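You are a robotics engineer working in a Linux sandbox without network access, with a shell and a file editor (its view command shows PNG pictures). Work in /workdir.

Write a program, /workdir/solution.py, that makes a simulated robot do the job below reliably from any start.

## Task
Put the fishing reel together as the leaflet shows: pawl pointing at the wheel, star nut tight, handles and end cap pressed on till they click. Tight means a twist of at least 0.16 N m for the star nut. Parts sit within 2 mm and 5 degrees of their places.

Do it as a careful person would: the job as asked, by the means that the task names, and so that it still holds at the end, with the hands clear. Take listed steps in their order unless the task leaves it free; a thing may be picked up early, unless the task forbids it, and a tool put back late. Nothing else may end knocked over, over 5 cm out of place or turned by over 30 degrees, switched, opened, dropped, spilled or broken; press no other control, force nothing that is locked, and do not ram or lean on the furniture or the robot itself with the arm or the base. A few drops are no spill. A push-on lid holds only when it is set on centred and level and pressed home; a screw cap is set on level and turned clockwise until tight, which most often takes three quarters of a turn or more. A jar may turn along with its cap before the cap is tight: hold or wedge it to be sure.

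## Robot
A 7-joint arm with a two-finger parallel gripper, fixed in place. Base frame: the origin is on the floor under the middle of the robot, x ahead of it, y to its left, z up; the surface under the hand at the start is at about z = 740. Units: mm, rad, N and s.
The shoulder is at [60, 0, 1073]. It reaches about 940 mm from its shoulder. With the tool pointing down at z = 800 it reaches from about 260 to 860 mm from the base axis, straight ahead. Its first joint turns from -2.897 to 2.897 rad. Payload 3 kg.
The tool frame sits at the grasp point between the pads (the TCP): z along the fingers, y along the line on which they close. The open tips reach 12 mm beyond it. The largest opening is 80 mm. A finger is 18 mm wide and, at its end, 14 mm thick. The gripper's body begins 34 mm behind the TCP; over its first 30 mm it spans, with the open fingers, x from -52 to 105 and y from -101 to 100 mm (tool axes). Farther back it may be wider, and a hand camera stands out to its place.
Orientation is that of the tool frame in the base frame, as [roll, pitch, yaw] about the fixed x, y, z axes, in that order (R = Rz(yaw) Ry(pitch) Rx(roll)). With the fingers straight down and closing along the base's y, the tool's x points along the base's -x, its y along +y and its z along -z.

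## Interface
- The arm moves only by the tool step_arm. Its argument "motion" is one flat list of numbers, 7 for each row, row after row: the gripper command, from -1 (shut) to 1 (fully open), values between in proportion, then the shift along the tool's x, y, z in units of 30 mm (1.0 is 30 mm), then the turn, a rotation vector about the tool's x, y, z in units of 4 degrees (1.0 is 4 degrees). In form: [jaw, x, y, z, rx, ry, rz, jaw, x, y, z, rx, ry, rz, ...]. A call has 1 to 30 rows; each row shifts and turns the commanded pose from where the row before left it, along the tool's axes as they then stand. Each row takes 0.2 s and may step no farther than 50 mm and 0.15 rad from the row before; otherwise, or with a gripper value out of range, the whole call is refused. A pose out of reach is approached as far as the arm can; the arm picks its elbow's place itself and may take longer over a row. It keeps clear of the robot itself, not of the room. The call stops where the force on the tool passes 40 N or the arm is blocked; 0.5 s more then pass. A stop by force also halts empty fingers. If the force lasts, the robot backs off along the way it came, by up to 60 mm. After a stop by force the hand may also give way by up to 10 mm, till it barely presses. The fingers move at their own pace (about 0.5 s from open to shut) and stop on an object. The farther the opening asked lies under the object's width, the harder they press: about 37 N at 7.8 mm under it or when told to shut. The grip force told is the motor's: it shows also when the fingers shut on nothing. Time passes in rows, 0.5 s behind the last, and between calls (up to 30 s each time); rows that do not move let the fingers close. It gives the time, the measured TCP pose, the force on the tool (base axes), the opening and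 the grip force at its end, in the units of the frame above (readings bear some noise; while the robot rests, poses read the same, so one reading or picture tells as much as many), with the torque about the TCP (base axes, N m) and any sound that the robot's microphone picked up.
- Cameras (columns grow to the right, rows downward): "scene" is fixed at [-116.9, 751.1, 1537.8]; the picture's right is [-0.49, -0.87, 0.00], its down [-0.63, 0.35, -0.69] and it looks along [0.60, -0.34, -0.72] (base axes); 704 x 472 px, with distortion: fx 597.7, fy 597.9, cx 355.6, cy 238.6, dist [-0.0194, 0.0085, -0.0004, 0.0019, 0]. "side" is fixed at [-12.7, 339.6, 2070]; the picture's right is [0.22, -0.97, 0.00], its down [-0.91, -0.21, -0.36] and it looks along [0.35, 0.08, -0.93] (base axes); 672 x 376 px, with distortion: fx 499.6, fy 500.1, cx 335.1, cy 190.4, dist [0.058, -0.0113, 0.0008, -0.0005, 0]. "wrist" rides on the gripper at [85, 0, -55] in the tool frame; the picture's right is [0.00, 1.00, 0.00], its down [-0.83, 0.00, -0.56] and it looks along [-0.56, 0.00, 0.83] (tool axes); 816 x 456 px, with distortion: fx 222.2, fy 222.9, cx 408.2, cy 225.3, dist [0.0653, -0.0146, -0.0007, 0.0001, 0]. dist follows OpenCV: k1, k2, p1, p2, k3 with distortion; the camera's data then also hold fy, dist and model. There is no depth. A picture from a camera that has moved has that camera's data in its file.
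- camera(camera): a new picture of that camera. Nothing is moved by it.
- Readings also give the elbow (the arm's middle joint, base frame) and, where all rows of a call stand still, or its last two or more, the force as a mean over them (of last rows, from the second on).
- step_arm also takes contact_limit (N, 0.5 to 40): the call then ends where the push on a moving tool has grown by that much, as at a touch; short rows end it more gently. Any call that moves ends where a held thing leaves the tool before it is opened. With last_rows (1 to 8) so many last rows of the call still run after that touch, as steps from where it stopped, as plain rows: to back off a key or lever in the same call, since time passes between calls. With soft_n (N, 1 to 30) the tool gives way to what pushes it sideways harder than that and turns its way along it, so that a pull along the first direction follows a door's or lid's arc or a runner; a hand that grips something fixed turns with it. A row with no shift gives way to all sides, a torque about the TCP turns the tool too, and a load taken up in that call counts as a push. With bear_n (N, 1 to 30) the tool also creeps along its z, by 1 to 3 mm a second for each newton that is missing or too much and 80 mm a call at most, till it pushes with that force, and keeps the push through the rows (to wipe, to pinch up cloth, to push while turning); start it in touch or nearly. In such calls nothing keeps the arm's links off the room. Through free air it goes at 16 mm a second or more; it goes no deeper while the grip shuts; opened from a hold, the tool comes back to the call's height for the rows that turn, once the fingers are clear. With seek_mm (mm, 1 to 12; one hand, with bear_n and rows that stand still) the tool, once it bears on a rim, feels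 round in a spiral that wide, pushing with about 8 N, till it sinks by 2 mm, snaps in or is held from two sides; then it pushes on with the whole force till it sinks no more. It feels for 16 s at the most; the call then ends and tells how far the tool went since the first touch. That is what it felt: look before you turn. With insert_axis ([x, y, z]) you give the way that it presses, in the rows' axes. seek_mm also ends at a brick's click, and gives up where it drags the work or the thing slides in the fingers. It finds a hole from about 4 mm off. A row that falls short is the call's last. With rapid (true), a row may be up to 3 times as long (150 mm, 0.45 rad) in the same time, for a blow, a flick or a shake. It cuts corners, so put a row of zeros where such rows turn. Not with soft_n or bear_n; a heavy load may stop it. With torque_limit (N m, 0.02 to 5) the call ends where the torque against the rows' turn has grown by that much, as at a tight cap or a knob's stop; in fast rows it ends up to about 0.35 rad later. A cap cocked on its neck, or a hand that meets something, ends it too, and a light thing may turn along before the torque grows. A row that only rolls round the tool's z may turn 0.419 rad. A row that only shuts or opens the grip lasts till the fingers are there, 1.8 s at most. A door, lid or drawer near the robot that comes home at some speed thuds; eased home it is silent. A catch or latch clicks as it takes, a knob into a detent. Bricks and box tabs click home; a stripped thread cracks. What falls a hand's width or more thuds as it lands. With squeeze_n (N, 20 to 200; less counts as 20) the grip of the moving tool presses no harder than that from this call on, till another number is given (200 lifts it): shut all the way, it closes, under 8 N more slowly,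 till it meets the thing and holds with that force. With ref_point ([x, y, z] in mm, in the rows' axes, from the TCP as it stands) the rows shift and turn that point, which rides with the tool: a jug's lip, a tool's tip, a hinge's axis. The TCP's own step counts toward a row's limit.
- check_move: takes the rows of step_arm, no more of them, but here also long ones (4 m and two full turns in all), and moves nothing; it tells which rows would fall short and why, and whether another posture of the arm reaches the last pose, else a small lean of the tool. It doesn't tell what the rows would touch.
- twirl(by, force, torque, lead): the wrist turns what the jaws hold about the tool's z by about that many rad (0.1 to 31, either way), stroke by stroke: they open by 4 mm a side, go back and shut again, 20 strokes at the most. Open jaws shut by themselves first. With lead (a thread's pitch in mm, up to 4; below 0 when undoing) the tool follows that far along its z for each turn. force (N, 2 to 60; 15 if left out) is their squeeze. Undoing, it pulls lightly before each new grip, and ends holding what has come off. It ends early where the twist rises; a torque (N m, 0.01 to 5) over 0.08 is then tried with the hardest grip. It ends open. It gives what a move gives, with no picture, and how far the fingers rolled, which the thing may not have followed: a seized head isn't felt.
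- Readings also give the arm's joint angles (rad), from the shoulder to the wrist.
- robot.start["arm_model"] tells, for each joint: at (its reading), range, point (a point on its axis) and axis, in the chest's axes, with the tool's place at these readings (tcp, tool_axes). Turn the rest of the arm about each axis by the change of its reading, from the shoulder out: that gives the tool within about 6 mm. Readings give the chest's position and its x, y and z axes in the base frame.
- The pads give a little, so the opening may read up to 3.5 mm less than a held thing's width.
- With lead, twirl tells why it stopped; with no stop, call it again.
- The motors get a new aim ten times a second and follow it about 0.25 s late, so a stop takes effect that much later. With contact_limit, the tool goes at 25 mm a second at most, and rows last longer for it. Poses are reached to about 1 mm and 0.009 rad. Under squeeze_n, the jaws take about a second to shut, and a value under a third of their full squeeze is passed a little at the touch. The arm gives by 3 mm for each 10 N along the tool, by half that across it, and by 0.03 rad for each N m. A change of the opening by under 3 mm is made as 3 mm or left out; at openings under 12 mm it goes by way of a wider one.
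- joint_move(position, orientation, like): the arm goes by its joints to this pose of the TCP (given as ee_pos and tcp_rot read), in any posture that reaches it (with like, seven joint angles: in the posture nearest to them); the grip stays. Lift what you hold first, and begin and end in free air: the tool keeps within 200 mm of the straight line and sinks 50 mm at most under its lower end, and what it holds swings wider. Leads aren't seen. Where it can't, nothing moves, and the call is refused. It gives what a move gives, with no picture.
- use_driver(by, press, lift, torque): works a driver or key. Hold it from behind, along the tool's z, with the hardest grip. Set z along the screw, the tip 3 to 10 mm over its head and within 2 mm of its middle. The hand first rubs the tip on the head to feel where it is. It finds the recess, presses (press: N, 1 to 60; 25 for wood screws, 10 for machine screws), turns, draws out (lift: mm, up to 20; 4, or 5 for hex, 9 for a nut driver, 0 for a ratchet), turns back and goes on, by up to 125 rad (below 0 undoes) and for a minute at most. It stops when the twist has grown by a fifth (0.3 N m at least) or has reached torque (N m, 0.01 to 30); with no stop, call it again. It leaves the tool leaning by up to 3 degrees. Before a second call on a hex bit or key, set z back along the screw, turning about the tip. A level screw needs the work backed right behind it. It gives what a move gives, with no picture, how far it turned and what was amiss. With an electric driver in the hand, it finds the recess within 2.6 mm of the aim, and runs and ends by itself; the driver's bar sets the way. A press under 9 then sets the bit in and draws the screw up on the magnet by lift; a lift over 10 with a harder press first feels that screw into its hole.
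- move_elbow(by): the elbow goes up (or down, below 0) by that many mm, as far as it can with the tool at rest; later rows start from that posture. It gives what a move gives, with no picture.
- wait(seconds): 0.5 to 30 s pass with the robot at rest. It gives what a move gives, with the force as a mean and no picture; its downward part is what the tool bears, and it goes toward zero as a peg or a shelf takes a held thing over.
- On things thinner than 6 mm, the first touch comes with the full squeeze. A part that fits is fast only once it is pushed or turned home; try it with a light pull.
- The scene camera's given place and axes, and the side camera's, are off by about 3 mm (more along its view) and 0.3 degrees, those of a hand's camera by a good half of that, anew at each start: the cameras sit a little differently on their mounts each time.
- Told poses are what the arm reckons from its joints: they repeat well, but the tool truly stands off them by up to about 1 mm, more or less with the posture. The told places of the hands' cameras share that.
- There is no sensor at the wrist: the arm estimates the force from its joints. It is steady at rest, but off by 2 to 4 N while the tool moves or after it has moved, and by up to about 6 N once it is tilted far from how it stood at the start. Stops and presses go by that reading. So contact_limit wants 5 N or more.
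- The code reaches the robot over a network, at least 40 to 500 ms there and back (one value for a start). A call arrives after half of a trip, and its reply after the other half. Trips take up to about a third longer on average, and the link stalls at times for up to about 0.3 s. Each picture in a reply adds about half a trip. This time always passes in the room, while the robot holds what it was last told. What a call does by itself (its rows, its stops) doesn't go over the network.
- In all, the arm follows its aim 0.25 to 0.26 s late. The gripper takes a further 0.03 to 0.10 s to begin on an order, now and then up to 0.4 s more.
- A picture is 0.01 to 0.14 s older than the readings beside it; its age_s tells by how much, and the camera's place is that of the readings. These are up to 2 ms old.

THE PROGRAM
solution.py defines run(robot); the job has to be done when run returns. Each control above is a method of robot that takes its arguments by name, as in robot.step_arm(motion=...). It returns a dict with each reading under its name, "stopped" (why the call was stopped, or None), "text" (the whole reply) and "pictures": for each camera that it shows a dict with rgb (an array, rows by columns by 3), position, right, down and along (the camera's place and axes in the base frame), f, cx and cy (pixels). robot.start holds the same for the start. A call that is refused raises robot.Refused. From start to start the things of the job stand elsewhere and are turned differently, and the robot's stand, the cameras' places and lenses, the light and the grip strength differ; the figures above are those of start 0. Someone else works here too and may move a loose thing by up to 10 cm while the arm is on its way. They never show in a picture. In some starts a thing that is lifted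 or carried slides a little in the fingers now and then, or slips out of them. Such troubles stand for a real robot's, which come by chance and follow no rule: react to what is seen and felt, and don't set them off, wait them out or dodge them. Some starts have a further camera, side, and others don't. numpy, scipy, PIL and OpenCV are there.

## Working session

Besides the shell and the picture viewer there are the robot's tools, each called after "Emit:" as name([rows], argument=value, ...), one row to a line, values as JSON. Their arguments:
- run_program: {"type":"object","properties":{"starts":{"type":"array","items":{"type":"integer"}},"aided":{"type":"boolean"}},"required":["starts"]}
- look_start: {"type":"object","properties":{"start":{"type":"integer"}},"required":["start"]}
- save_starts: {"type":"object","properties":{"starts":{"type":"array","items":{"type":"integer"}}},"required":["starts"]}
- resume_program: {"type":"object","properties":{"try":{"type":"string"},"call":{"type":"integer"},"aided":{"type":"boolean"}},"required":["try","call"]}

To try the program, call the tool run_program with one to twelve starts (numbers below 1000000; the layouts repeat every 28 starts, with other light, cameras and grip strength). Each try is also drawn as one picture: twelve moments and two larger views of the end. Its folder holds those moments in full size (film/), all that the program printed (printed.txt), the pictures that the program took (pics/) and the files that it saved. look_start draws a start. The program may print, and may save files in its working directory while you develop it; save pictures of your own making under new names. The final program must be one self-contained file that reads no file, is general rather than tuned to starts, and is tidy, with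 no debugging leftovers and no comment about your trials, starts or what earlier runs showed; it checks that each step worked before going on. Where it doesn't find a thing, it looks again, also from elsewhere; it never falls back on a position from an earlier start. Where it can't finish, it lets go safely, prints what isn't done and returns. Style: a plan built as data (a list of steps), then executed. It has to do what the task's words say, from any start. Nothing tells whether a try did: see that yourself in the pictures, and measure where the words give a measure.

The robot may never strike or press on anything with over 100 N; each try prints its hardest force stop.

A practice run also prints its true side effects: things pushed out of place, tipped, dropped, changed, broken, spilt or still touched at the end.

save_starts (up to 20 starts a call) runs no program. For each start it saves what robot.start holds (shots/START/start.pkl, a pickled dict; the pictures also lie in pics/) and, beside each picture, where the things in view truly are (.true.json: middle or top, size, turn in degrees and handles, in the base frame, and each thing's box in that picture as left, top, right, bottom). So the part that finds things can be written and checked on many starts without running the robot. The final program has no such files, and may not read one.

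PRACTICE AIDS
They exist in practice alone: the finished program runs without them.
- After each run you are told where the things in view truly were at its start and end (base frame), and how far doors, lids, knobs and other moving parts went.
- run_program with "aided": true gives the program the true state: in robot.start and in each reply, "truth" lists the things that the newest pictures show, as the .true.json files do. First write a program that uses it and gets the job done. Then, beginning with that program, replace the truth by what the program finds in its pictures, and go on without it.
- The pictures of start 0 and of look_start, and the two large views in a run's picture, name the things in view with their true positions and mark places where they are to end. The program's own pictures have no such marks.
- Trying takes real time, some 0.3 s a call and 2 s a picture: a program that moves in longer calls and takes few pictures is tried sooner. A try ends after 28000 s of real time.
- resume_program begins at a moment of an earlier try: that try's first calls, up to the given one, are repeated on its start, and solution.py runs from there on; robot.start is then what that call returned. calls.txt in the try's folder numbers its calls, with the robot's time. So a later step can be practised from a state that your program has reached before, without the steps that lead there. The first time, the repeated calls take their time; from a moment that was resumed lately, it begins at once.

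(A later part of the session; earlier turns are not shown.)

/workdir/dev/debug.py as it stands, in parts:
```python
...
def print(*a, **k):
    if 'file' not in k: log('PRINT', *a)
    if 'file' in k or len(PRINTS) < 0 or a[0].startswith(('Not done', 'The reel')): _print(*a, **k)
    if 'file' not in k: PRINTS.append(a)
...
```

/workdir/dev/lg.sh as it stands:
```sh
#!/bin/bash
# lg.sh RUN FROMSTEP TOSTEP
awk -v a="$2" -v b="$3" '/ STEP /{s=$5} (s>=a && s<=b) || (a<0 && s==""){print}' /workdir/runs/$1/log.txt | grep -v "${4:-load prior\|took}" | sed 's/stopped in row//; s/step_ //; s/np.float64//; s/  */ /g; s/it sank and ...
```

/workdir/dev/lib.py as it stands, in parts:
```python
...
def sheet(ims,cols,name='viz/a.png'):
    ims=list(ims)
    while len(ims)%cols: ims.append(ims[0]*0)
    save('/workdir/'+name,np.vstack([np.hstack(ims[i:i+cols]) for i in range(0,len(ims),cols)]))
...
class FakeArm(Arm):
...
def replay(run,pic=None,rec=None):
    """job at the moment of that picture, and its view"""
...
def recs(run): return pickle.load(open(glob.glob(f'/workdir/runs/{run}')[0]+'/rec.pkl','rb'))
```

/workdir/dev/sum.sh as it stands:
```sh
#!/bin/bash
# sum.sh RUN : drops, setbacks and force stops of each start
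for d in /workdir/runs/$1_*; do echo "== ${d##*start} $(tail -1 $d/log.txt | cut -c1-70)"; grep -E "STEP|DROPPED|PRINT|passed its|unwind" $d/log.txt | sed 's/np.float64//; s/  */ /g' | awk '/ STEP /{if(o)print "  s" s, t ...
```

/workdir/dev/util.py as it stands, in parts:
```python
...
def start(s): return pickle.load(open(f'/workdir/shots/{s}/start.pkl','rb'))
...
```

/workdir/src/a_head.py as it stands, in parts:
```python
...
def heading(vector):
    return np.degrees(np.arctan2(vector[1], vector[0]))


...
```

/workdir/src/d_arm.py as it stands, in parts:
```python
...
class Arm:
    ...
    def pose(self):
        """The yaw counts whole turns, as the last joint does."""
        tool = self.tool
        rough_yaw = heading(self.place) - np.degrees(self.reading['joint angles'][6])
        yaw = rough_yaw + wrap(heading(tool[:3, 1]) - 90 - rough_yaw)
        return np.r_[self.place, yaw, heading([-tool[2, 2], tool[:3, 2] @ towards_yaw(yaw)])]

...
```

```bash
cd /workdir && dev/sum.sh 045 | tail -70; W=170 dev/lg.sh 045_start132 1 1 "load prior\|took\|check:" | head -70; grep "check:" runs/045_start132/log.txt | sed 's/^[^c]*check:/ /' | sed 's/[0-9]\+/N/g' | sort | uniq -c | sort -rn | head
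```

```text
== 131 522 p91 908s PRINT The reel is put together.
  s0 22s-100s  DROP click wheel  [([422, 572, 745], 0)];
  s1 100s-192s  DROP pawl  [([345, 452, 746], 0)];
  s3 256s-321s  DROP spool  [([589, 464, 840], 57)];
  s9 684s-750s  DROP handle  [([590, 471, 839], 0), ([513, 548, 841], 0)];
  s10 750s-908s  DROP end cap  [([509, 416, 749], 180)];
== 132 2176 p126 1159s PRINT The reel is put together.
  s1 68s-416s  DROP pawl  [([353, 429, 746], 0)]; no pose for setting th; pawl is out of reach; no pawl is seen; no pawl is seen; no pawl is seen; no pawl is seen;
  s2 416s-497s  DROP bearing  [([389, 728, 759], 0), ([460, 658, 759], 0)];
  s6 632s-715s  DROP collar  [([496, 688, 744], 0)];
  s9 963s-1103s  DROP handle  [([499, 533, 835], 86), ([590, 472, 840], 0)];
  s10 1103s-1159s  DROP end cap  [([429, 369, 749], 0)];
== 133 527 p97 955s PRINT The reel is put together.
  s0 27s-104s  DROP click wheel  [([297, 582, 745], 0)];
  s1 104s-172s  DROP pawl  [([320, 505, 746], 0)];
  s9 716s-891s  DROP handle  [([519, 542, 840], 0), ([421, 600, 835], 87)];
  s10 891s-955s  DROP end cap  [([465, 428, 749], 0)];
== 134 1025 p251 2015s PRINT The reel is put together.
  s2 124s-221s  DROP bearing  [([661, 24, 780], 0), ([690, 148, 758], 28)];
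  s4 346s-1507s  DROP bearing  [([650, -30, 794], 1), ([737, 159, 753], 90)]; fingers did not close ; fingers did not close ; fingers did not close ; fingers did not close ; no bearing is seen;
  s6 1555s-1614s  DROP collar  [([446, 194, 744], 0)];
  s8 1812s-1892s  DROP handle  [([650, -84, 839], 1), ([428, -243, 751], 88)];
  s10 1944s-2015s  DROP end cap  [([457, -165, 749], 0)];
== 135 578 p92 955s PRINT The reel is put together.
  s1 85s-180s  DROP pawl  [([609, 34, 745], 90)];
  s4 286s-413s  DROP bearing  [([816, 48, 744], 0), ([700, -80, 794], 0)]; fingers landed on some;
  s5 413s-460s  DROP washer  [([740, 140, 757], 0)];
  s9 771s-887s  DROP handle  [([713, -38, 840], 0), ([702, -134, 840], 0)];
  s10 887s-955s  DROP end cap  [([525, -319, 749], 0)];
== 136 631 p115 1059s PRINT The reel is put together.
  s1 66s-192s  DROP pawl  [([413, -490, 781], 90)];
  s3 255s-309s  DROP spool  [([299, -689, 763], 0)];
  s5 355s-456s  UNWIND;
  s6 456s-505s  DROP collar  [([285, -324, 744], 0)];
  s8 708s-842s  DROP handle  [([153, -448, 751], 88), ([294, -484, 751], 86)];
  s10 965s-1059s  DROP end cap  [([229, -554, 749], 90)];
== 137 585 p105 1129s PRINT The reel is put together.
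  s3 221s-306s  DROP spool  [([707, -196, 763], 0)];
  s5 369s-426s  DROP washer  [([688, 190, 757], 0)];
  s6 426s-500s  DROP collar  [];
  s8 713s-898s  DROP handle  [([547, -90, 751], 86), ([427, -275, 751], 88)];
  s9 898s-1040s  UNWIND;
  s10 1040s-1129s  DROP end cap  [([440, -85, 749], 90)];
== 138 546 p91 907s PRINT The reel is put together.
  s1 71s-113s  fingers did not close ;
  s4 203s-284s  DROP bearing  [([418, 688, 759], 0), ([587, 474, 794], 1)];
  s5 284s-369s  DROP washer  [([254, 589, 742], 0)];
  s6 369s-417s  DROP collar  [([396, 477, 744], 0)];
  s8 611s-738s  DROP handle  [([667, 340, 751], 88), ([718, 395, 751], 86)];
  s10 850s-907s  DROP end cap  [([604, 296, 749], 0)];
== 139 177 p30 314s PRINT Not done: pawl on the pawl pin, bearing on the spin
  s1 76s-314s  DROP pawl  [([632, 19, 777], 90)]; FORCE; fingers did not close ; fingers landed on some; fingers landed on some; fingers landed on some; fingers landed on some; Setback('gave up after;
== 140 482 p91 1000s PRINT The reel is put together.
  s4 236s-320s  DROP bearing  [([516, 544, 794], 1), ([424, 692, 759], 0)];
  s5 320s-392s  DROP washer  [([421, 690, 757], 0)];
  s7 424s-666s  DROP star nut  [([195, 413, 746], 0)];
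  s9 731s-894s  DROP handle  [([279, 369, 751], 86), ([555, 507, 839], 0)];
  s10 894s-1000s  DROP end cap  [([616, 254, 749], 0)];
== 141 433 p76 852s PRINT The reel is put together.
  s1 77s-138s  DROP pawl  [([498, 398, 746], 0)];
  s2 138s-239s  DROP bearing  [([690, 490, 759], 0), ([691, 389, 759], 0)];
  s7 407s-649s  DROP star nut  [([591, 412, 746], 0)];
  s9 704s-780s  DROP handle  [([651, 274, 841], 0), ([648, 166, 840], 0)];
  s10 780s-852s  DROP end cap  [([555, 48, 749], 0)];
== 142 593 p134 1074s PRINT Not done: handle on the left pin, end cap on the 
  s0 20s-79s  DROP click wheel  [([425, 535, 745], 0)];
  s1 79s-184s  DROP pawl  [([509, 252, 745], 90)];
  s3 246s-302s  DROP spool  [([691, 359, 763], 0)];
  s9 669s-1074s  DROP handle  [([626, 437, 840], 0), ([638, 580, 751], 86)]; handle is out of reach; handle is out of reach; handle is out of reach; handle is out of reach; handle is out of reach; han
 46 p13 68s STEP 1 pawl on the pawl pin
 47 p13 68s plan grasp [361.2 414.5 759.4 119. 28. ] (True,)
 49 p14 72s measure pawl 1 0.87 [358.6 419.4 746. ] lean 0 ERR [ 0.6 -0.6 0. ] tilt 0 dyaw -0.2 yaw 76
 50 p14 72s plan grasp [361.9 413.8 759.5 120.8 28. ] (True,)
 56 p14 80s plan mounting [581.4 479.3 795.8 135. 27.9] 
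 57 p14 82s release [-219.7 -66.4 18.4]
 60 p15 85s DROPPED pawl [361.3 413.3 803.9] [([353.0, 429.0, 746.0], 0)]
 60 p15 85s PRINT pawl on the pawl pin: the pawl slipped out of the fingers
 61 p15 85s plan viewing [581. 479.7 861.5 120. 0. ] 
 63 p16 89s base [551.7 509.2 740. ] 45.0
 63 p16 89s inspect 0.26 None None
 64 p16 89s plan grasp [361.3 413.3 759.5 0. 28. ] (True,)
 66 p17 95s measure pawl 1 0.76 [352.9 429.8 746. ] lean 0 ERR [-0.1 0.8 0. ] tilt 0 dyaw -0.3 yaw 73
 67 p17 95s plan grasp [355.9 424. 759.5 117.7 28. ] (True,)
 69 p18 100s measure pawl 2 0.81 [352.9 428.2 746. ] lean 0 ERR [-0.1 -0.8 0. ] tilt 0 dyaw 0.6 yaw 73
 70 p18 100s plan grasp [356. 422.5 759.5 118.6 28. ] (True,)
 76 p18 108s plan mounting None 
 76 p18 108s PRINT pawl on the pawl pin: no pose for setting the pawl on the pawl pin is in reach
 78 p18 108s plan parking [325. 500. 760.1 120. 27.9] 
 81 p18 116s [325.4 499.4 760. ] F [1. 1.3 2.4] w 13.2 14: TOUCH 
 81 p18 116s release [-256. 20.1 -45.6]
 84 p18 118s plan grasp [325.2 499.8 759.4 119.6 28.1] (True,)
 86 p19 120s measure pawl 1 0.84 [321.7 505.6 746. ] lean 0 ERR [-0.3 -0.4 0. ] tilt 0 dyaw 0.4 yaw 74
 89 p19 120s plan grasp None (True,)
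101 p19 120s plan grasp None (False,)
113 p19 120s plan pinch None 
185 p19 120s plan dragging None 
185 p19 120s PRINT pawl on the pawl pin: the pawl is out of reach
189 p20 120s sight {'pawl': [[325.0, 500.0, 740.0], [481.0, 713.0, 740.0]]}
192 p20 120s plan grasp None (True,)
204 p20 120s plan grasp None (False,)
216 p20 120s plan viewing None 
216 p20 120s plan grasp None (True,)
216 p20 120s plan grasp None (False,)
228 p20 120s plan viewing None 
232 p21 120s sight {'pawl': [[325.0, 500.0, 740.0], [481.0, 715.0, 740.0]]}
235 p21 120s plan grasp None (True,)
247 p21 120s plan grasp None (False,)
259 p21 120s plan viewing None 
259 p21 120s plan grasp None (True,)
259 p21 120s plan grasp None (False,)
271 p21 120s plan viewing None 
274 p22 120s sight {'pawl': [[325.0, 500.0, 740.0], [481.0, 713.0, 740.0]]}
277 p22 120s plan grasp None (True,)
289 p22 120s plan grasp None (False,)
301 p22 120s plan viewing None 
301 p22 120s plan grasp None (True,)
301 p22 120s plan grasp None (False,)
313 p22 120s plan viewing None 
317 p23 120s sight {'pawl': [[325.0, 500.0, 740.0], [481.0, 713.0, 740.0]]}
320 p23 120s plan grasp None (True,)
332 p23 120s plan grasp None (False,)
344 p23 120s plan viewing None 
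344 p23 120s plan grasp None (True,)
344 p23 120s plan grasp None (False,)
356 p23 120s plan viewing None 
360 p24 120s sight {'pawl': [[325.0, 500.0, 740.0], [477.0, 717.0, 740.0]]}
363 p24 120s plan grasp None (True,)
375 p24 120s plan grasp None (False,)
387 p24 120s plan viewing None 
387 p24 120s plan grasp None (True,)
387 p24 120s plan grasp None (False,)
399 p24 120s plan viewing None 
403 p25 120s sight {'pawl': [[325.0, 500.0, 740.0], [481.0, 715.0, 740.0]]}
406 p25 120s plan grasp None (True,)
418 p25 120s plan grasp None (False,)
430 p25 120s plan viewing None 
430 p25 120s plan grasp None (True,)
430 p25 120s plan grasp None (False,)
442 p25 120s plan viewing None 
    380   would fall short: row N, N, N, N, N (row N: joint N, N at its end (N is at the shoulder); short by N.N mm and N.N rad; another posture of the arm reaches the 
    361   would fall short: row N, N, N, N, N, N, N (row N: joint N, N at its end (N is at the shoulder); short by N.N mm and N.N rad; another posture of the arm reach
    251   would fall short: row N, N, N, N, N, N, N, N, N (row N: joint N, N at its end (N is at the shoulder); short by N.N mm and N.N rad; another posture of the arm
    111   would fall short: row N, N, N, N (row N: joint N, N at its end (N is at the shoulder); short by N.N mm and N.N rad; another posture of the arm reaches the las
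     73   would fall short: row N, N, N, N, N, N, N (row N: joint N, N at its end (N is at the shoulder); short by N.N mm and N.N rad; another posture of the arm reac
     56   would fall short: row N, N, N, N, N, N, N, N (row N: joint N, N at its end (N is at the shoulder); short by N.N mm and N.N rad; another posture of the arm r
     54   would fall short: row N, N, N, N, N, N, N (row N: joint N, N at its end (N is at the shoulder); short by N.N mm and N.N rad; another posture of the arm reache
     45   would fall short: row N, N, N, N, N, N, N, N, N, N (row N: joint N, N at its end (N is at the shoulder); short by N.N mm and N.N rad; another posture of th
     38   would fall short: row N, N, N, N, N (row N: joint N, N at its end (N is at the shoulder); short by N.N mm and N.N rad; another posture of the arm reaches the l
     37   would fall short: row N, N, N, N, N, N (row N: joint N, N at its end (N is at the shoulder); short by N.N mm and N.N rad; another posture of the arm reaches
```

```bash
cd /workdir && cat dev/lib.py; cat dev/t61.py; cat dev/resume.py; cat dev/exp.py
```

```text
import sys,glob; sys.path.insert(0,'/workdir/dev')
from util import loadpic,save,start,truth,tri,onplane,ortho
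import json,pickle,time
exec(''.join(open(f).read() for f in sorted(glob.glob(__import__('os').environ.get('SRC','/workdir/src')+'/*.py'))))
np.set_printoptions(precision=2,suppress=True,linewidth=160)
def toolof(p):
    """tool frame from a wrist picture's told camera"""
    A=np.array([p['right'],p['down'],p['along']]); 
    C=np.array([[0,1,0],[-np.cos(CA),0,-np.sin(CA)],[-np.sin(CA),0,np.cos(CA)]])
    T=np.eye(4); T[:3,:3]=A.T@C; T[:3,3]=np.array(p['position'])-T[:3,:3]@[85,0,-55]; return T
CA=np.arctan2(.5619,.8272)
def draw(p,view,things,screens=(),k=4,pad=14,size=None):
    px=[view.trace(t,screens)[1] for t in things]; allp=np.concatenate(px)
    if not len(allp): allp=view.project(things[0].place[None])
    c=(allp.min(0)+allp.max(0))/2; h=(allp.max(0)-allp.min(0)).max()/2+pad
    size=size or int(2*h*k); k=size/(2*h)
    M=np.array([[-k,0,size/2+k*c[0]],[0,-k,size/2+k*c[1]]])
    im=cv2.warpAffine(p['rgb'],M,(size,size),flags=cv2.INTER_CUBIC)
    for q in allp@M[:,:2].T+M[:,2]: cv2.circle(im,(int(q[0]*16),int(q[1]*16)),18,(255,0,255),-1,cv2.LINE_AA,4)
    return im
def sheet(ims,cols,name='viz/a.png'):
    ims=list(ims)
    while len(ims)%cols: ims.append(ims[0]*0)
    save('/workdir/'+name,np.vstack([np.hstack(ims[i:i+cols]) for i in range(0,len(ims),cols)]))
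_cal={}
def calib(s):
    if s not in _cal:
        st=start(s); p=st['pictures']['wrist']; T=np.eye(4); T[:3,:3]=Rotation.from_euler('xyz',st['tcp_rot']).as_matrix(); T[:3,3]=st['ee_pos']
        v=View(p); G=np.stack(np.meshgrid(*[np.arange(-5.6,5.7,.7)]*3),-1).reshape(-1,3)
        t,q=fit(search(pad_shape(80),[T],G,[v]),[v],(5,5,5,.01,.01,.01)); _cal[s]=v.axes@(T[:3,3]-t.place)
    return _cal[s]
def getview(run,n,opening=80):
    d=glob.glob(f'/workdir/runs/{run}' if '_' in run else f'/workdir/runs/{run}_*')[0]; s=int(d.split('start')[-1])
    p=loadpic(f'{d}/pics/{n:03d}_wrist.png'); v=View(p,[Thing(hand_shape(opening),toolof(p))],calib(s)); v.p=p; return v
def dataset(run,tags=None):
    """yields (start, meta entry, view, base pose)"""
    for d in sorted(glob.glob(f'/workdir/runs/{run}_*')):
        s=int(d.split('start')[-1]); meta=pickle.load(open(d+'/meta.pkl','rb')); S=[m for m in meta if m['tag']=='S'][0]
        c,sn=np.cos(np.radians(S['yaw'])),np.sin(np.radians(S['yaw'])); R=np.array([[c,-sn],[sn,c]]); pos=R@((R.T@S['S']/10).round()*10)
        files=sorted(glob.glob(d+'/pics/*_wrist.png'))[1:]
        for f,m in zip(files,[m for m in meta if m['tag']!='S']):
            if tags and m['tag'] not in tags: continue
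            p=loadpic(f); T=np.eye(4); T[:3,:3]=Rotation.from_euler('xyz',m['rot']).as_matrix(); T[:3,3]=m['ee']; m['T']=T
            v=View(p,[Thing(hand_shape(80),T)],calib(s)); v.p=p
            v.table_tone=tone(s)
            yield s,m,v,frame((*pos,740),S['yaw'])
def tune(build,x0,items,name='',sig=.7,rot=.01):
    x=np.array(x0,float); k=len(x); D=[np.zeros(4) for _ in items]
    for reach in (3,2.5,2,1.5,1.25,1.25):
        sh=build(x); shs=[build(x+1e-5*e) for e in np.eye(k)]
        H=np.eye(k)*.02; b=(x0-x)*.02; keep=[]; R=[]
        for (pose0,v,scr),d in zip(items,D):
            pose=frame(d[:3])@pose0@frame(yaw=d[3]); X,Tn=sh.edges(pose,v.eye); seen=v.sees(X,[Thing(sh,pose),*scr])
            if seen.sum()<5: keep.append(None); continue
            X,Tn=X[seen],Tn[seen]; px=v.project(X); al=unit(v.project(X+.1*Tn)-px); n=np.c_[-al[:,1],al[:,0]]
            off,cl=nearest_edges(v,px,n,reach); w=cl**2/(1+(off/(.3*reach))**2)
            J=np.zeros((len(X),k))
            for i,s2 in enumerate(shs):
                Y=s2.edges(pose,v.eye)[0]
                if len(Y)==len(seen): J[:,i]=((v.project(Y[seen])-px)*n).sum(1)/1e-5
            K=np.array([((v.project(X+.01*e)-px)*n).sum(1)/.01 for e in np.eye(3)]+[((v.project(X+1e-4*np.cross(pose[:3,2],X-pose[:3,3]))-px)*n).sum(1)/1e-4*np.pi/180]).T
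            P=np.diag(1/np.array([sig,sig,sig*.7,rot])**2); A=K.T@(K*w[:,None])+P; Bm=K.T@(J*w[:,None]); g=K.T@(w*off)-P@d
            H+=J.T@(J*w[:,None])-Bm.T@np.linalg.solve(A,Bm); b+=J.T@(w*off)-Bm.T@np.linalg.solve(A,g); keep.append((A,Bm,g)); R.append(off[cl>.35])
        dx=np.linalg.solve(H,b); x=x+dx
        for d,kk in zip(D,keep):
            if kk: d+=np.linalg.solve(kk[0],kk[2]-kk[1]@dx)
    print(name,x,'res',round(np.median(np.abs(np.concatenate(R))),2),'pose sd',np.std(D,0),np.mean(D,0)); return x
HEIGHT=dict(wheel=10,bearing=8,washer=4,collar=9,pawl=12,nut=13,cap=18,spool=47,handle=31)
def truepose(t):
    k=t['name'].split()[-1]; c=np.array(t['centre'],float)
    if k=='handle': return frame((*c[:2],751.3),t['yaw'],88.5)@frame((0,0,-15.5))
    z=755 if k in('bearing','washer') else 740
    if k=='pawl': return frame((*c[:2],z),t['yaw']-180)@frame((-6.5,0,0))
    return frame((*c[:2],z),t['yaw'])
def nearest_truth(m):
    c=[t for t in m['truth'] if m['tag'] in t['name']]
    return min(c,key=lambda t:np.hypot(*(np.array(t['centre'][:2])-m['ee'][:2]))) if c else None
def tone(s): return View(start(s)['pictures']['wrist']).find_table_tone()

KN={k.name:k for k in PARTS}
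class FakeArm(Arm):
    def __init__(s,r):
        s.reading=r['reading']; s.opening=r['opening']; s.shoulder=np.array([60,0,1073.]); s.snapped=False
        s.load=r['load'] and Thing(KN[r['load'][0]].shape,r['load'][1])
    def can_follow(s,poses): return True
    def picture(s): return s.pic
def replay(run,pic=None,rec=None):
    """job at the moment of that picture, and its view"""
    d=glob.glob(f'/workdir/runs/{run}')[0]
    r=rec or [r for r in pickle.load(open(d+'/rec.pkl','rb')) if r['tag']=='look' and r['pic']==pic][0]
    j=Job.__new__(Job); j.arm=FakeArm(r); b=j.bench=Bench(); j.eye=Eye(j.arm,b); j.planner=Planner(j.arm,b); j.r=r
    if r['base'] is not None:
        b.base,b.rack,b.leaflet=(Thing(k.shape,r[n]) for k,n in ((BASE,'base'),(RACK,'rack'),(LEAFLET,'leaflet')))
    b.table_outline=r['outline']; b.loose={KN[n]:[Thing(KN[n].shape,p) for p in v] for n,v in r['loose'].items()}; b.mounted={PLAN[i]:p for i,p in r['mounted'].items()}
    j.eye.shift,j.eye.table_tone=r['shift'],r['tone']; b.home=[PLAN[i] for i in r.get('home',range(r['step'] or 0))]; b.fallen={KN[n] for n in r.get('fallen',[])}; j.eye.base_fits=r.get('fits',3)
    f=sorted(glob.glob(d+'/pics/*_wrist.png'))[r['pic']]
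    j.arm.pic=loadpic(f); v=j.eye.look(); v.p=j.arm.pic; j.step=PLAN[r['step']] if r['step'] is not None else None
    return j,v
def recs(run): return pickle.load(open(glob.glob(f'/workdir/runs/{run}')[0]+'/rec.pkl','rb'))
exec(open('/workdir/dev/lib.py').read())
for r in recs('043_start119'):
    if r['tag']=='look' and r["pic"]<14: a=FakeArm(r); print(r['pic'],r['step'],a.pose.round(),np.array(r['reading']['joint angles']),np.array(r['reading']['elbow']).round(),round(heading(a.place)))
# usage: resume.py RUN PIC|sN experiment.py  -> writes solution.py with the job's state embedded; prints the call to resume at
import sys,glob,pickle,base64,subprocess,zlib
run,at,exp=sys.argv[1:4]
R=pickle.load(open(glob.glob(f'/workdir/runs/{run}')[0]+'/rec.pkl','rb'))
r=[r for r in R if (r['tag']=='step' and r['step']==int(at[1:]) if at[0]=='s' else r['tag']=='look' and r['pic']==int(at))][0]
r=dict(r); r.pop('truth')
src=''.join(open(f).read() for f in sorted(glob.glob('/workdir/src/*.py')))+open('/workdir/dev/debug.py').read()
src+=f'''
import base64,zlib
STATE=pickle.loads(zlib.decompress(base64.b64decode({base64.b64encode(zlib.compress(pickle.dumps(r)))!r})))
def restore(robot):
    r=STATE; KN={{k.name:k for k in PARTS}}; st=dict(r['reading']); st.update(robot.start); st.setdefault('arm_model',dict(point=[[60,0,0]])); st.setdefault('chest position',[0,0,1073]); robot.start=st
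    j=Job(robot); j.arm.reading=dict(st); st['joint angles']=[0.506, -0.342, 0.012, 2.32, 0.005, 1.162, 0.515]; b=j.bench; j.arm.opening=r['opening']; j.arm.load=r['load'] and Thing(KN[r['load'][0]].shape,r['load'][1])
    b.base,b.rack,b.leaflet=(Thing(k.shape,r[n]) for k,n in ((BASE,'base'),(RACK,'rack'),(LEAFLET,'leaflet')))
    b.table_outline=r['outline']; b.loose={{KN[n]:[Thing(KN[n].shape,p) for p in v] for n,v in r['loose'].items()}}; b.mounted={{PLAN[i]:p for i,p in r['mounted'].items()}}
    j.eye.shift,j.eye.table_tone=r['shift'],r['tone']; STEP[0]=r['step']; b.home=[PLAN[i] for i in r.get('home',range(r['step'] or 0))]; b.fallen={{KN[n] for n in r.get('fallen',[])}}; j.eye.base_fits=r.get('fits',3)
    for k,v in r.get('extra',{{}}).items(): setattr(*(lambda o,a:(getattr(j,o),a))(*k.split('.')),v)
    return j
def _run(robot): experiment(restore(robot))
def tr(name):
    SPY.camera(camera='wrist'); return [(t['centre'],t['yaw'],t['tilt']) for t in SPY.truth if t['name'].endswith(name)]
'''+open(exp).read()
open('/workdir/solution.py','w').write(src); print('call',r['call'])
def experiment(j):
    log('wound',j.arm.is_wound_up); j.perform(PLAN[4]); _print('done',j.arm.reading['joint angles'])
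```

```bash
cd /workdir && export OMP_NUM_THREADS=1; cat > dev/t63.py <<'E'
exec(open('/workdir/dev/lib.py').read())
import sys
for r in recs(sys.argv[1]):
    if r['tag']=='look' and int(sys.argv[2])<=r["pic"]<=int(sys.argv[3]): a=FakeArm(r); print(r['pic'],r['step'],a.pose.round(),np.degrees(r['reading']['joint angles']).round(),np.array(r['reading']['elbow']).round(),round(heading(a.place)))
E
python dev/t63.py 045_start132 10 21; python dev/t63.py 045_start132 40 52; grep "check:" runs/045_start132/log.txt | sed -n '1,3p;200p' ; sed -n '/s PRINT/p' runs/045_start132/log.txt | head -12; grep -n "unwind" runs/045_start132/log.txt; python - <<'E'
import pickle
s=pickle.load(open('/workdir/shots/0/start.pkl','rb')) 
print(s['arm_model'])
E
```

```text
10 0 [388. 481. 809.  60.   0.] [ 28.  34.  27. 119. -27.  33.  14.] [ 251.  144. 1295.] 51
11 0 [552. 508. 917.  50.   0.] [ 24.  41.  28.  87. -21.  57.   7.] [ 282.  142. 1266.] 43
12 0 [551. 509. 849.  50.   0.] [ 26.  46.  25.  88. -23.  51.   9.] [ 297.  153. 1237.] 43
13 0 [551. 508. 883.  50.   0.] [ 25.  43.  26.  88. -22.  54.   8.] [ 289.  147. 1253.] 43
14 1 [361. 415. 814. 119.  28.] [-11.  40.  53. 139. -14.  12. -71.] [ 307.   20. 1285.] 49
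16 1 [581. 479. 860. 120.   0.] [ 16.  49.  34.  87. -31.  55. -61.] [ 319.  120. 1231.] 39
17 1 [362. 414. 816.  -0.  28.] [ 79.  23. -25. 136. -63.  16. 118.] [ 130.  181. 1335.] 49
18 1 [356. 424. 815. 118.  28.] [  23.   44.   21.  103. -155.  -33.   79.] [ 301.  135. 1248.] 50
19 1 [323. 499. 814. 120.  28.] [  32.   49.   24.   93. -163.  -33.   93.] [ 287.  179. 1225.] 57
20 1 [323. 499. 814. 120.  28.] [  32.   49.   24.   93. -163.  -33.   93.] [ 287.  179. 1225.] 57
21 1 [323. 499. 814. 120.  28.] [  32.   49.   24.   93. -163.  -33.   93.] [ 287.  179. 1225.] 57
40 1 [323. 499. 814. 120.  28.] [  32.   49.   24.   93. -163.  -33.   93.] [ 287.  179. 1225.] 57
41 1 [323. 499. 814. 120.  28.] [  32.   49.   24.   93. -163.  -33.   93.] [ 287.  179. 1225.] 57
42 1 [323. 499. 814. 120.  28.] [  32.   49.   24.   93. -163.  -33.   93.] [ 287.  179. 1225.] 57
43 1 [323. 499. 814. 120.  28.] [  32.   49.   24.   93. -163.  -33.   93.] [ 287.  179. 1225.] 57
44 1 [323. 499. 814. 120.  28.] [  32.   49.   24.   93. -163.  -33.   93.] [ 287.  179. 1225.] 57
45 1 [323. 499. 814. 120.  28.] [  32.   49.   24.   93. -163.  -33.   93.] [ 287.  179. 1225.] 57
46 1 [323. 499. 814. 120.  28.] [  32.   49.   24.   93. -163.  -33.   93.] [ 287.  179. 1225.] 57
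47 1 [323. 499. 814. 120.  28.] [  32.   49.   24.   93. -163.  -33.   93.] [ 287.  179. 1225.] 57
48 1 [323. 499. 814. 120.  28.] [  32.   49.   24.   93. -163.  -33.   93.] [ 287.  179. 1225.] 57
49 1 [323. 499. 814. 120.  28.] [  32.   49.   24.   93. -163.  -33.   93.] [ 287.  179. 1225.] 57
50 1 [323. 499. 814. 120.  28.] [  32.   49.   24.   93. -163.  -33.   93.] [ 287.  179. 1225.] 57
51 1 [323. 499. 814. 120.  28.] [  32.   49.   24.   93. -163.  -33.   93.] [ 287.  179. 1225.] 57
52 1 [323. 499. 814. 120.  28.] [  32.   49.   24.   93. -163.  -33.   93.] [ 287.  179. 1225.] 57
 76 p18 108s   check: would fall short: row 1, 2, 3, 4, 5, 6, 7 (row 1: joint 5, 6 at its end (1 is at the shoulder); short by 95.0 mm and 0.017 rad; another posture of the arm reach
 77 p18 108s   check: would fall short: row 8, 9, 10, 11 (row 8: joint 2, 7 at its end (1 is at the shoulder); short by 2.0 mm and 0.419 rad; another posture of the arm reaches the l
 87 p19 120s   check: would fall short: row 3, 4, 5, 6 (row 3: joint 5, 6 at its end (1 is at the shoulder); short by 4.0 mm and 0.017 rad; another posture of the arm reaches the las
287 p22 120s   check: would fall short: row 3, 4, 5, 6 (row 3: joint 5, 6 at its end (1 is at the shoulder); short by 4.0 mm and 0.017 rad; another posture of the arm reaches the las
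 60 p15 85s PRINT pawl on the pawl pin: the pawl slipped out of the fingers
 76 p18 108s PRINT pawl on the pawl pin: no pose for setting the pawl on the pawl pin is in reach
185 p19 120s PRINT pawl on the pawl pin: the pawl is out of reach
527 p27 120s PRINT pawl on the pawl pin: no pawl is seen
869 p35 120s PRINT pawl on the pawl pin: no pawl is seen
1211 p43 120s PRINT pawl on the pawl pin: no pawl is seen
1553 p51 120s PRINT pawl on the pawl pin: no pawl is seen
1766 p63 435s PRINT bearing on the spindle: the bearing slipped out of the fingers
1914 p83 652s PRINT collar on the spindle: the collar slipped out of the fingers
1930 p85 671s PRINT collar on the spindle: the collar slipped out of the fingers
2059 p107 1008s PRINT handle on the left pin: the handle slipped out of the fingers
2143 p120 1120s PRINT end cap on the spindle: the end cap slipped out of the fingers
{'at': [0.50545, -0.34156, 0.01222, 2.32007, 0.00541, 1.16309, 0.51522], 'range': [[-2.86234, 2.86234], [-1.72788, 1.72788], [-2.86234, 2.86234], [0.10472, 3.03687], [-2.86234, 2.86234], [-0.57596, 3.12414], [-3.64774, 2.07694]], 'point': [[60.0, 0.0, 0.0], [60.0, 0.0, 0.0], [-32.6, -51.2, 297.7], [34.9, -12.7, 325.4], [370.0, 177.4, 248.9], [370.0, 177.4, 248.9], [446.5, 220.8, 141.9]], 'axis': [[0.0, 0.0, 1.0], [-0.4842, 0.875, 0.0], [-0.2931, -0.1622, 0.9422], [-0.4942, 0.8693, -0.0041], [0.7989, 0.4523, -0.3965], [-0.4924, 0.8704, 0.0009], [-0.0004, 0.0008, -1.0]], 'slides': [False, False, False, False, False, False, False], 'tcp': [446.5, 220.9, 41.9], 'tool_axes': [[-1.0, 0.0003, 0.0004], [0.0003, 1.0, 0.0007], [-0.0004, 0.0008, -1.0]]}
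```

```bash
cd /workdir && W=175 dev/lg.sh 045_start139 1 1 "load prior\|check:" | head -90
```

```text
 44 p11 76s STEP 1 pawl on the pawl pin
 45 p11 76s plan grasp [502.2 73.6 759.5 -70.5 26. ] (True,)
 47 p12 82s measure pawl 1 0.82 [506. 68.5 746. ] lean 0 ERR [0. 0.5 0. ] tilt 0 dyaw -0.7 yaw -69
 48 p12 82s plan grasp [503.8 74.6 759.5 -69.7 26. ] (True,)
 54 p12 92s took w 13.1
 55 p12 92s plan mounting [699.2 -72.9 795.4 90.3 25.9] 
 57 p12 101s release [-67.8 50.2 122.9]
 58 p12 102s [631.3 -22.7 928.3] F [-0.6 1.5 -0.6] w 24.1 ['heard: thud'] 
 60 p13 105s DROPPED pawl [631.4 -22.8 908.4] [([632.0, 19.0, 777.0], 90)]
 60 p13 105s PRINT pawl on the pawl pin: the pawl slipped out of the fingers
 61 p13 105s plan viewing [699.2 -73. 861.5 90. 0. ] 
 63 p14 109s base [701. -31.3 740. ] 0.0
 63 p14 109s inspect 0.36 None None
 64 p14 109s plan grasp [631.4 -22.8 794.5 0. 28. ] (True,)
 66 p15 115s measure pawl 1 0.01 [623.2 -17. 773.1] lean 87 ERR [ -8.8 -36. -3.9] tilt 90 dyaw 18
 66 p15 115s measure pawl 1 0.58 [633.6 19.6 773.1] lean 87 ERR [ 1.6 0.6 -3.9] tilt 90 dyaw 93
 67 p15 115s plan viewing [627.7 20.9 820.4 -30. 0. ] 
 69 p16 121s measure pawl 2 0.54 [633.7 18.4 773.1] lean 88 ERR [ 1.7 -0.6 -3.9] tilt 90 dyaw 91
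 69 p16 121s plan grasp None (True,)
 69 p16 121s plan grasp None (False,)
 71 p16 121s plan tipping (array([627.8, 20. , 788.8, -16.1, 0. ]), array([707.8, 163.8, 768.3, -90. , 0. ])) 
 76 p16 132s took w 11.7
 79 p16 141s release [ 1.4 237.4 -32.3]
 81 p16 144s plan grasp None (True,)
 81 p16 144s plan grasp None (False,)
 82 p16 144s plan viewing [708.4 164.4 798.5 0. 0. ] 
 84 p17 148s measure pawl 1 0.78 [696.5 156.3 745.1] lean 88 ERR [-0.5 -0.7 0.1] tilt 90 dyaw 89
 84 p17 148s plan grasp None (True,)
 84 p17 148s plan grasp None (False,)
 84 p17 148s plan tipping None 
 85 p17 148s plan pinch [691.9 162.4 754. 0. 0. ] 
 89 p17 157s [696.1 163.7 765.8] F [-1.8 -0.4 3.6] w 0.0 1: the force on the tool passed its limit at 125 N (the readings are from after the stop) 
 90 p17 158s PRINT pawl on the pawl pin: the fingers did not close on the pawl
 90 p17 158s plan grasp None (True,)
 90 p17 158s plan grasp None (False,)
 91 p17 158s plan viewing [696.9 162.4 792.4 -60. 0. ] 
 93 p18 162s measure pawl 1 0.74 [701.5 156.6 745.1] lean 88 ERR [0.5 0.6 0.1] tilt 90 dyaw 89
 93 p18 162s plan grasp None (True,)
 93 p18 162s plan grasp None (False,)
 93 p18 162s plan tipping None 
 94 p18 162s plan pinch [695.9 162.7 754. 180. 0. ] 
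 99 p18 177s [697.2 163.2 760.3] F [-4. 0.6 12.1] w 13.6 
100 p18 178s [695.5 163. 770.8] F [-0.7 0.4 0.3] w 0.0 3: the held thing left the tool 
100 p18 178s release [ -7.9 235. -27.8]
101 p18 180s PRINT pawl on the pawl pin: the pawl slipped out of the fingers
102 p18 180s plan viewing [701.1 -73. 861.5 90. 0. ] 
104 p19 184s base [701. -31.3 740. ] 0.0
104 p19 184s inspect 0.29 None None
105 p19 184s plan grasp [693.1 162. 759.5 0. 28. ] (True,)
107 p20 191s measure pawl 1 0.77 [702.4 157.9 745.1] lean 88 ERR [-0.6 -1.1 0.1] tilt 90 dyaw 89
107 p20 191s plan grasp None (True,)
107 p20 191s plan grasp None (False,)
107 p20 191s plan tipping None 
108 p20 191s plan pinch [697.4 164. 754. 0. 0. ] 
112 p20 199s [697.8 164.3 760.5] F [-4.6 -0.8 10.3] w 15.8 
113 p20 201s [697.7 164.1 774.7] F [-0.6 -1.2 -1.1] w 0.0 3: the held thing left the tool 
113 p20 201s release [ -4.6 236.8 -24.2]
114 p20 202s PRINT pawl on the pawl pin: the pawl slipped out of the fingers
115 p20 202s plan viewing [701. -73. 936.5 0. 0. ] 
117 p21 206s base [700.6 -31.5 740. ] -0.0
117 p21 206s inspect 0.3 None None
118 p21 206s plan grasp [696.3 163.9 759.5 0. 28. ] (True,)
120 p22 211s measure pawl 1 0.68 [700.6 152.3 745.1] lean 88 ERR [-0.4 -0.7 0.1] tilt 90 dyaw 90
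120 p22 211s plan grasp None (True,)
120 p22 211s plan grasp None (False,)
120 p22 211s plan tipping None 
121 p22 211s plan pinch [695.6 158.4 754. 0. 0. ] 
125 p22 220s [696.7 159.3 761.6] F [-2.5 0.8 13.1] w 15.4 
126 p22 221s took w 12.2
127 p22 221s plan parking [600. 225. 759.8 30. 30. ] 
129 p22 227s [600.1 225. 777. ] F [-0.1 1.6 -0.9] w 12.2 6: TOUCH 
129 p22 227s release [-95.5 300.2 -22.1]
132 p22 229s plan grasp [619.4 235.2 773.8 29.8 -29.8] (True,)
134 p23 233s measure pawl 1 0.13 [593.5 221.4 745.1] lean 87 ERR [ 2.5 16.4 0.1] tilt 90 dyaw -39
134 p23 233s measure pawl 1 0.62 [591.5 204. 745.1] lean 87 ERR [ 0.5 -1. 0.1] tilt 90 dyaw 90
134 p23 233s measure pawl 1 0.31 [741. 142.8 767.7] lean 87 ERR [150. -62.2 22.7] tilt 90 dyaw 153
134 p23 233s plan grasp None (True,)
134 p23 233s plan grasp None (False,)
136 p23 233s plan tipping (array([588.5, 209.3, 760.8, -61.3, 0. ]), array([772.4, 164.3, 768.3, 89.8, 0. ])) 
139 p23 244s [589.2 210.4 765.4] F [-0.4 -0.8 0.5] w 22.3 5: TOUCH 
139 p23 244s PRINT pawl on the pawl pin: the fingers landed on something beside the pawl
139 p23 244s plan grasp None (True,)
139 p23 244s plan grasp None (False,)
140 p23 244s plan viewing [588.5 209.3 792.4 0. 0. ] 
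142 p24 248s measure pawl 1 0.79 [590.5 204.5 745.1] lean 88 ERR [-0.5 -0.5 0.1] tilt 90 dyaw 90
142 p24 248s plan grasp None (True,)
142 p24 248s plan grasp None (False,)
144 p24 248s plan tipping (array([587.4, 209.7, 760.8, 119.3, 0. ]), array([772.4, 164.3, 768.3, 89.8, 0. ])) 
147 p24 257s [588.4 209.9 764.7] F [1. 1.3 0.3] w 22.3 5: TOUCH 
147 p24 257s PRINT pawl on the pawl pin: the fingers landed on something beside the pawl
```

```bash
cd /workdir && W=150 dev/lg.sh 045_start134 4 4 "load prior\|check:" | head -75; W=150 dev/lg.sh 045_start142 9 9 "load prior" | sed -n '14,50p'
```

```text
190 p34 346s STEP 4 bearing on the spindle
191 p34 346s plan grasp [575.5 175.6 754. 15.4 0. ] (True,)
193 p35 356s measure bearing 1 0.96 [575.6 175.7 744. ] lean 0 ERR [0.6 0.7 0. ] tilt 0
194 p35 356s plan grasp [575.6 175.7 754. 15. 0. ] (True,)
201 p35 367s took w 24.4
202 p35 367s plan mounting [649.7 -30.3 849.1 0. -0.4] 
203 p35 372s release [-28.1 77.2 22.4]
206 p36 375s DROPPED bearing [621.3 46.9 902.4] [([650.0, -30.0, 794.0], 1), ([737.0, 159.0, 753.0], 90)]
206 p36 375s PRINT bearing on the spindle: the bearing slipped out of the fingers
207 p36 375s plan viewing [649.4 -30.3 926. 0. 0. ] 
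209 p37 378s base [649.4 -30. 740. ] -0.1
209 p37 378s inspect 0.39 None None
209 p37 378s plan grasp None (True,)
209 p37 378s plan grasp None (False,)
210 p37 378s plan viewing [621.3 46.9 882. 0. 0. ] 
212 p38 383s measure bearing 1 0.57 [634.6 33.4 835.9] lean 88 ERR [-15.4 63.4 41.9] tilt 1 dyaw -149
213 p38 383s plan viewing [634.6 33.4 880.9 0. 0. ] 
215 p39 390s measure bearing 2 0.4 [635.9 24.5 835.9] lean 88 ERR [-14.1 54.5 41.9] tilt 1 dyaw 34
215 p39 390s measure bearing 2 0.22 [603.4 -7.9 835.9] lean 88 ERR [-46.6 22.1 41.9] tilt 1 dyaw -180
215 p39 390s measure bearing 2 0.63 [654.1 28. 835.9] lean 87 ERR [ 4.1 58. 41.9] tilt 1 dyaw 3
215 p39 390s plan grasp None (True,)
215 p39 390s plan grasp None (False,)
217 p39 390s plan tipping (array([654.1, 28. , 855. , -35.6, 0. ]), array([658.9, 258.4, 779.8, 89.9, 0. ])) 
222 p39 407s PRINT bearing on the spindle: the fingers did not close on the bearing
222 p39 407s plan grasp None (True,)
222 p39 407s plan grasp None (False,)
223 p39 407s plan viewing [654.1 28. 880.9 -90. 0. ] 
225 p40 411s measure bearing 1 0.01 [650.8 26.7 835.9] lean 87 ERR [ 0.8 56.7 41.9] tilt 1 dyaw -38
234 p43 426s sight {'bearing': [[690.0, 13.0, 823.0], [689.0, -72.0, 822.0]]}
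235 p43 426s plan grasp [690.2 13.4 837. 15. 0. ] (True,)
237 p44 431s measure bearing 1 0.44 [678.8 22.9 835.9] lean 87 ERR [28.8 52.9 41.9] tilt 1 dyaw 33
238 p44 431s plan viewing [678.8 22.9 880.9 30. 0. ] 
240 p45 436s measure bearing 2 0.3 [674.2 22.3 835.9] lean 88 ERR [24.2 52.3 41.9] tilt 1 dyaw 39
240 p45 436s measure bearing 2 0.25 [725.3 63.8 753.2] lean 88 ERR [-11.7 -95.2 0.2] tilt 90 dyaw -125
241 p45 436s plan grasp [689.5 -71.5 836.2 -15. 0. ] (True,)
243 p46 444s measure bearing 1 0.4 [680.3 -76.6 835.9] lean 88 ERR [ 30.3 -46.6 41.9] tilt 1 dyaw -86
244 p46 444s plan viewing [680.3 -76.6 880.9 -30. 0. ] 
246 p47 448s measure bearing 2 0.33 [684.1 -76.2 835.9] lean 87 ERR [ 34.1 -46.2 41.9] tilt 1 dyaw -57
255 p50 464s sight {'bearing': [[655.0, 37.0, 823.0], [654.0, 6.0, 822.0]]}
256 p50 464s plan grasp [655.4 36.8 836.6 75. 0. ] (True,)
258 p51 471s measure bearing 1 0.0 None
259 p51 471s plan grasp [654.5 5.8 836.2 75. 0. ] (True,)
261 p52 476s measure bearing 1 0.03 [664.3 0. 826.7] lean 0 ERR [14.3 30. 32.7] tilt 1
267 p54 491s sight {'bearing': [[732.0, 158.0, 740.0], [493.0, 269.0, 740.0]]}
268 p54 491s plan grasp [731.6 158.1 754.2 0. 4. ] (True,)
270 p55 497s measure bearing 1 0.4 [739.9 158.2 753.2] lean 87 ERR [ 2.9 -0.8 0.2] tilt 90 dyaw -91
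271 p55 497s plan viewing [739.9 158.2 798.2 0. 0. ] 
273 p56 501s measure bearing 2 0.24 [738.1 157.7 753.2] lean 87 ERR [ 1.1 -1.3 0.2] tilt 90 dyaw -94
273 p56 501s plan grasp None (True,)
273 p56 501s plan grasp None (False,)
274 p56 501s plan viewing [492.7 269.1 789.4 30. 0. ] 
276 p57 508s measure bearing 1 0.1 [482.1 258.7 753.2] lean 88 ERR [-254.9 99.7 0.2] tilt 90 dyaw 89
285 p60 522s sight {'bearing': [[769.0, 95.0, 740.0], [760.0, -169.0, 740.0]]}
285 p60 522s plan grasp None (True,)
285 p60 522s plan grasp None (False,)
286 p60 522s plan viewing [768.9 95.3 893.8 0. 0. ] 
288 p61 529s measure bearing 1 0.12 [780.4 84.6 762.8] lean 88 ERR [ 43.4 -74.4 9.8] tilt 90 dyaw 176
288 p61 529s plan grasp None (True,)
288 p61 529s plan grasp None (False,)
289 p61 529s plan viewing [ 759.8 -169.1 894.2 0. 0. ] 
291 p62 540s measure bearing 1 0.0 [ 755.1 -172. 753.2] lean 87 ERR [ 105.1 -142. -40.8] tilt 1 dyaw -52
300 p65 558s sight {'bearing': [[692.0, 7.0, 823.0], [692.0, -66.0, 823.0]]}
301 p65 558s plan grasp [692.4 6.7 836.7 15. 0. ] (True,)
303 p66 564s measure bearing 1 0.34 [688. 13.9 835.9] lean 87 ERR [38. 43.9 41.9] tilt 1 dyaw -33
304 p66 564s plan viewing [688. 13.9 880.9 0. 0. ] 
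306 p67 568s measure bearing 2 0.27 [680.8 19.6 835.9] lean 87 ERR [30.8 49.6 41.9] tilt 1 dyaw 29
307 p67 568s plan grasp [692.1 -66.4 836.7 -15. 0. ] (True,)
309 p68 574s measure bearing 1 0.32 [683.1 -74.4 835.9] lean 88 ERR [ 33.1 -44.4 41.9] tilt 1 dyaw -90
310 p68 574s plan viewing [683.1 -74.4 880.9 -30. 0. ] 
312 p69 578s measure bearing 2 0.27 [685.9 -74.4 835.9] lean 87 ERR [ 35.9 -44.4 41.9] tilt 1 dyaw -63
321 p72 595s sight {'bearing': [[652.0, 35.0, 823.0], [644.0, 38.0, 840.0]]}
321 p72 595s plan grasp None (True,)
321 p72 595s plan grasp None (False,)
322 p72 595s plan viewing [651.6 34.6 901.7 0. 0. ] 
324 p73 602s measure bearing 1 0.67 [653.9 32.4 835.9] lean 88 ERR [ 3.9 62.4 41.9] tilt 1 dyaw 22
384 p63 695s plan viewing [587.9 473.2 926. 30. 0. ] 
386 p64 699s base [587.8 473.5 740. ] 45.0
386 p64 699s spool [0.8 0.4] [91.3] [92]
387 p64 699s plan viewing [548.6 510.9 916.5 30. 0. ] 
389 p65 702s base [587.7 473.6 740. ] 45.0
389 p65 702s inspect 0.09 None None
390 p65 702s plan grasp [551.8 505.1 845.2 -15. 38. ] (True,)
392 p66 705s measure handle 1 0.01 [548.6 515.4 834.1] lean 88 ERR [-77.4 78.4 -5.9] tilt 0 dyaw 172
392 p66 705s measure handle 1 0.33 [609.3 638.9 757.8] lean 88 ERR [-28.7 58.9 6.8] tilt 86 dyaw -82
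393 p66 705s plan viewing [609.3 638.9 867.8 30. 25. ] 
395 p67 712s measure handle 2 0.19 [609.4 638.2 763.5] lean 180 ERR [-28.6 58.2 12.5] tilt 86 dyaw 98
395 p67 712s measure handle 2 0.65 [714.4 748.1 751.4] lean 87 ERR [ 76.4 168.1 0.4] tilt 86 dyaw 96
395 p67 712s measure handle 2 0.67 [637.8 579.3 751.4] lean 88 ERR [-0.2 -0.7 0.4] tilt 86 dyaw 99
395 p67 712s plan grasp None (True,)
395 p67 712s plan grasp None (False,)
395 p67 712s plan pinch None 
395 p67 712s plan dragging None 
395 p67 712s PRINT handle on the left pin: the handle is out of reach
395 p67 712s plan grasp None (True,)
395 p67 712s plan grasp None (False,)
395 p67 712s plan viewing None 
404 p70 727s sight {'handle': [[-33.0, 479.0, 751.0], [596.0, 453.0, 880.0]]}
405 p70 727s plan grasp [-48.8 494.6 757.5 136.6 -32.5] (True,)
407 p71 735s measure handle 1 0.4 [-53.9 490.1 751.4] lean 88 ERR [-679.9 53.1 -88.6] tilt 0 dyaw -54
407 p71 735s measure handle 1 0.0 None
407 p71 735s measure handle 1 0.0 None
408 p71 735s plan viewing [-53.9 490.1 796.4 120. 0. ] 
410 p72 740s measure handle 2 0.25 [-53.5 489.1 751.4] lean 87 ERR [-679.5 52.1 -88.6] tilt 0 dyaw -57
410 p72 740s measure handle 2 0.0 None
410 p72 740s measure handle 2 0.31 [-134.1 626.9 751.4] lean 87 ERR [-772.1 46.9 0.4] tilt 86 dyaw 176
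411 p72 740s plan grasp [575.2 460.4 893.1 161.4 -32.5] (True,)
413 p73 747s measure handle 1 0.07 [594.4 469.9 879.7] lean 88 ERR [-31.6 32.9 39.7] tilt 0 dyaw -75
413 p73 747s measure handle 1 0.56 [549.9 557.9 779.4] lean 88 ERR [-88.1 -22.1 28.4] tilt 86 dyaw 99
414 p73 747s plan viewing [549.9 557.9 854.4 60. 0. ] 
416 p74 755s measure handle 2 0.0 None
416 p74 755s measure handle 2 0.28 [618.4 634.8 765.4] lean 88 ERR [-19.6 54.8 14.4] tilt 86 dyaw 104
416 p74 755s measure handle 2 0.0 None
```

```bash
cd /workdir && export OMP_NUM_THREADS=1; cat > dev/t64.py <<'E'
exec(open('/workdir/dev/lib.py').read())
import sys
ims=[]
for a in sys.argv[1:]:
    run,pic=a.split(':'); j,v=replay(run,int(pic)); im=cv2.resize(v.p['rgb'][::-1,::-1],None,fx=.8,fy=.8,interpolation=cv2.INTER_AREA).copy(); cv2.putText(im,a,(5,15),0,.5,(255,255,0),1); ims.append(im)
sheet(ims,2)
E
python dev/t64.py 045_start134:39 045_start134:56 045_start142:67 045_start139:24
```

```text
(no output)
```

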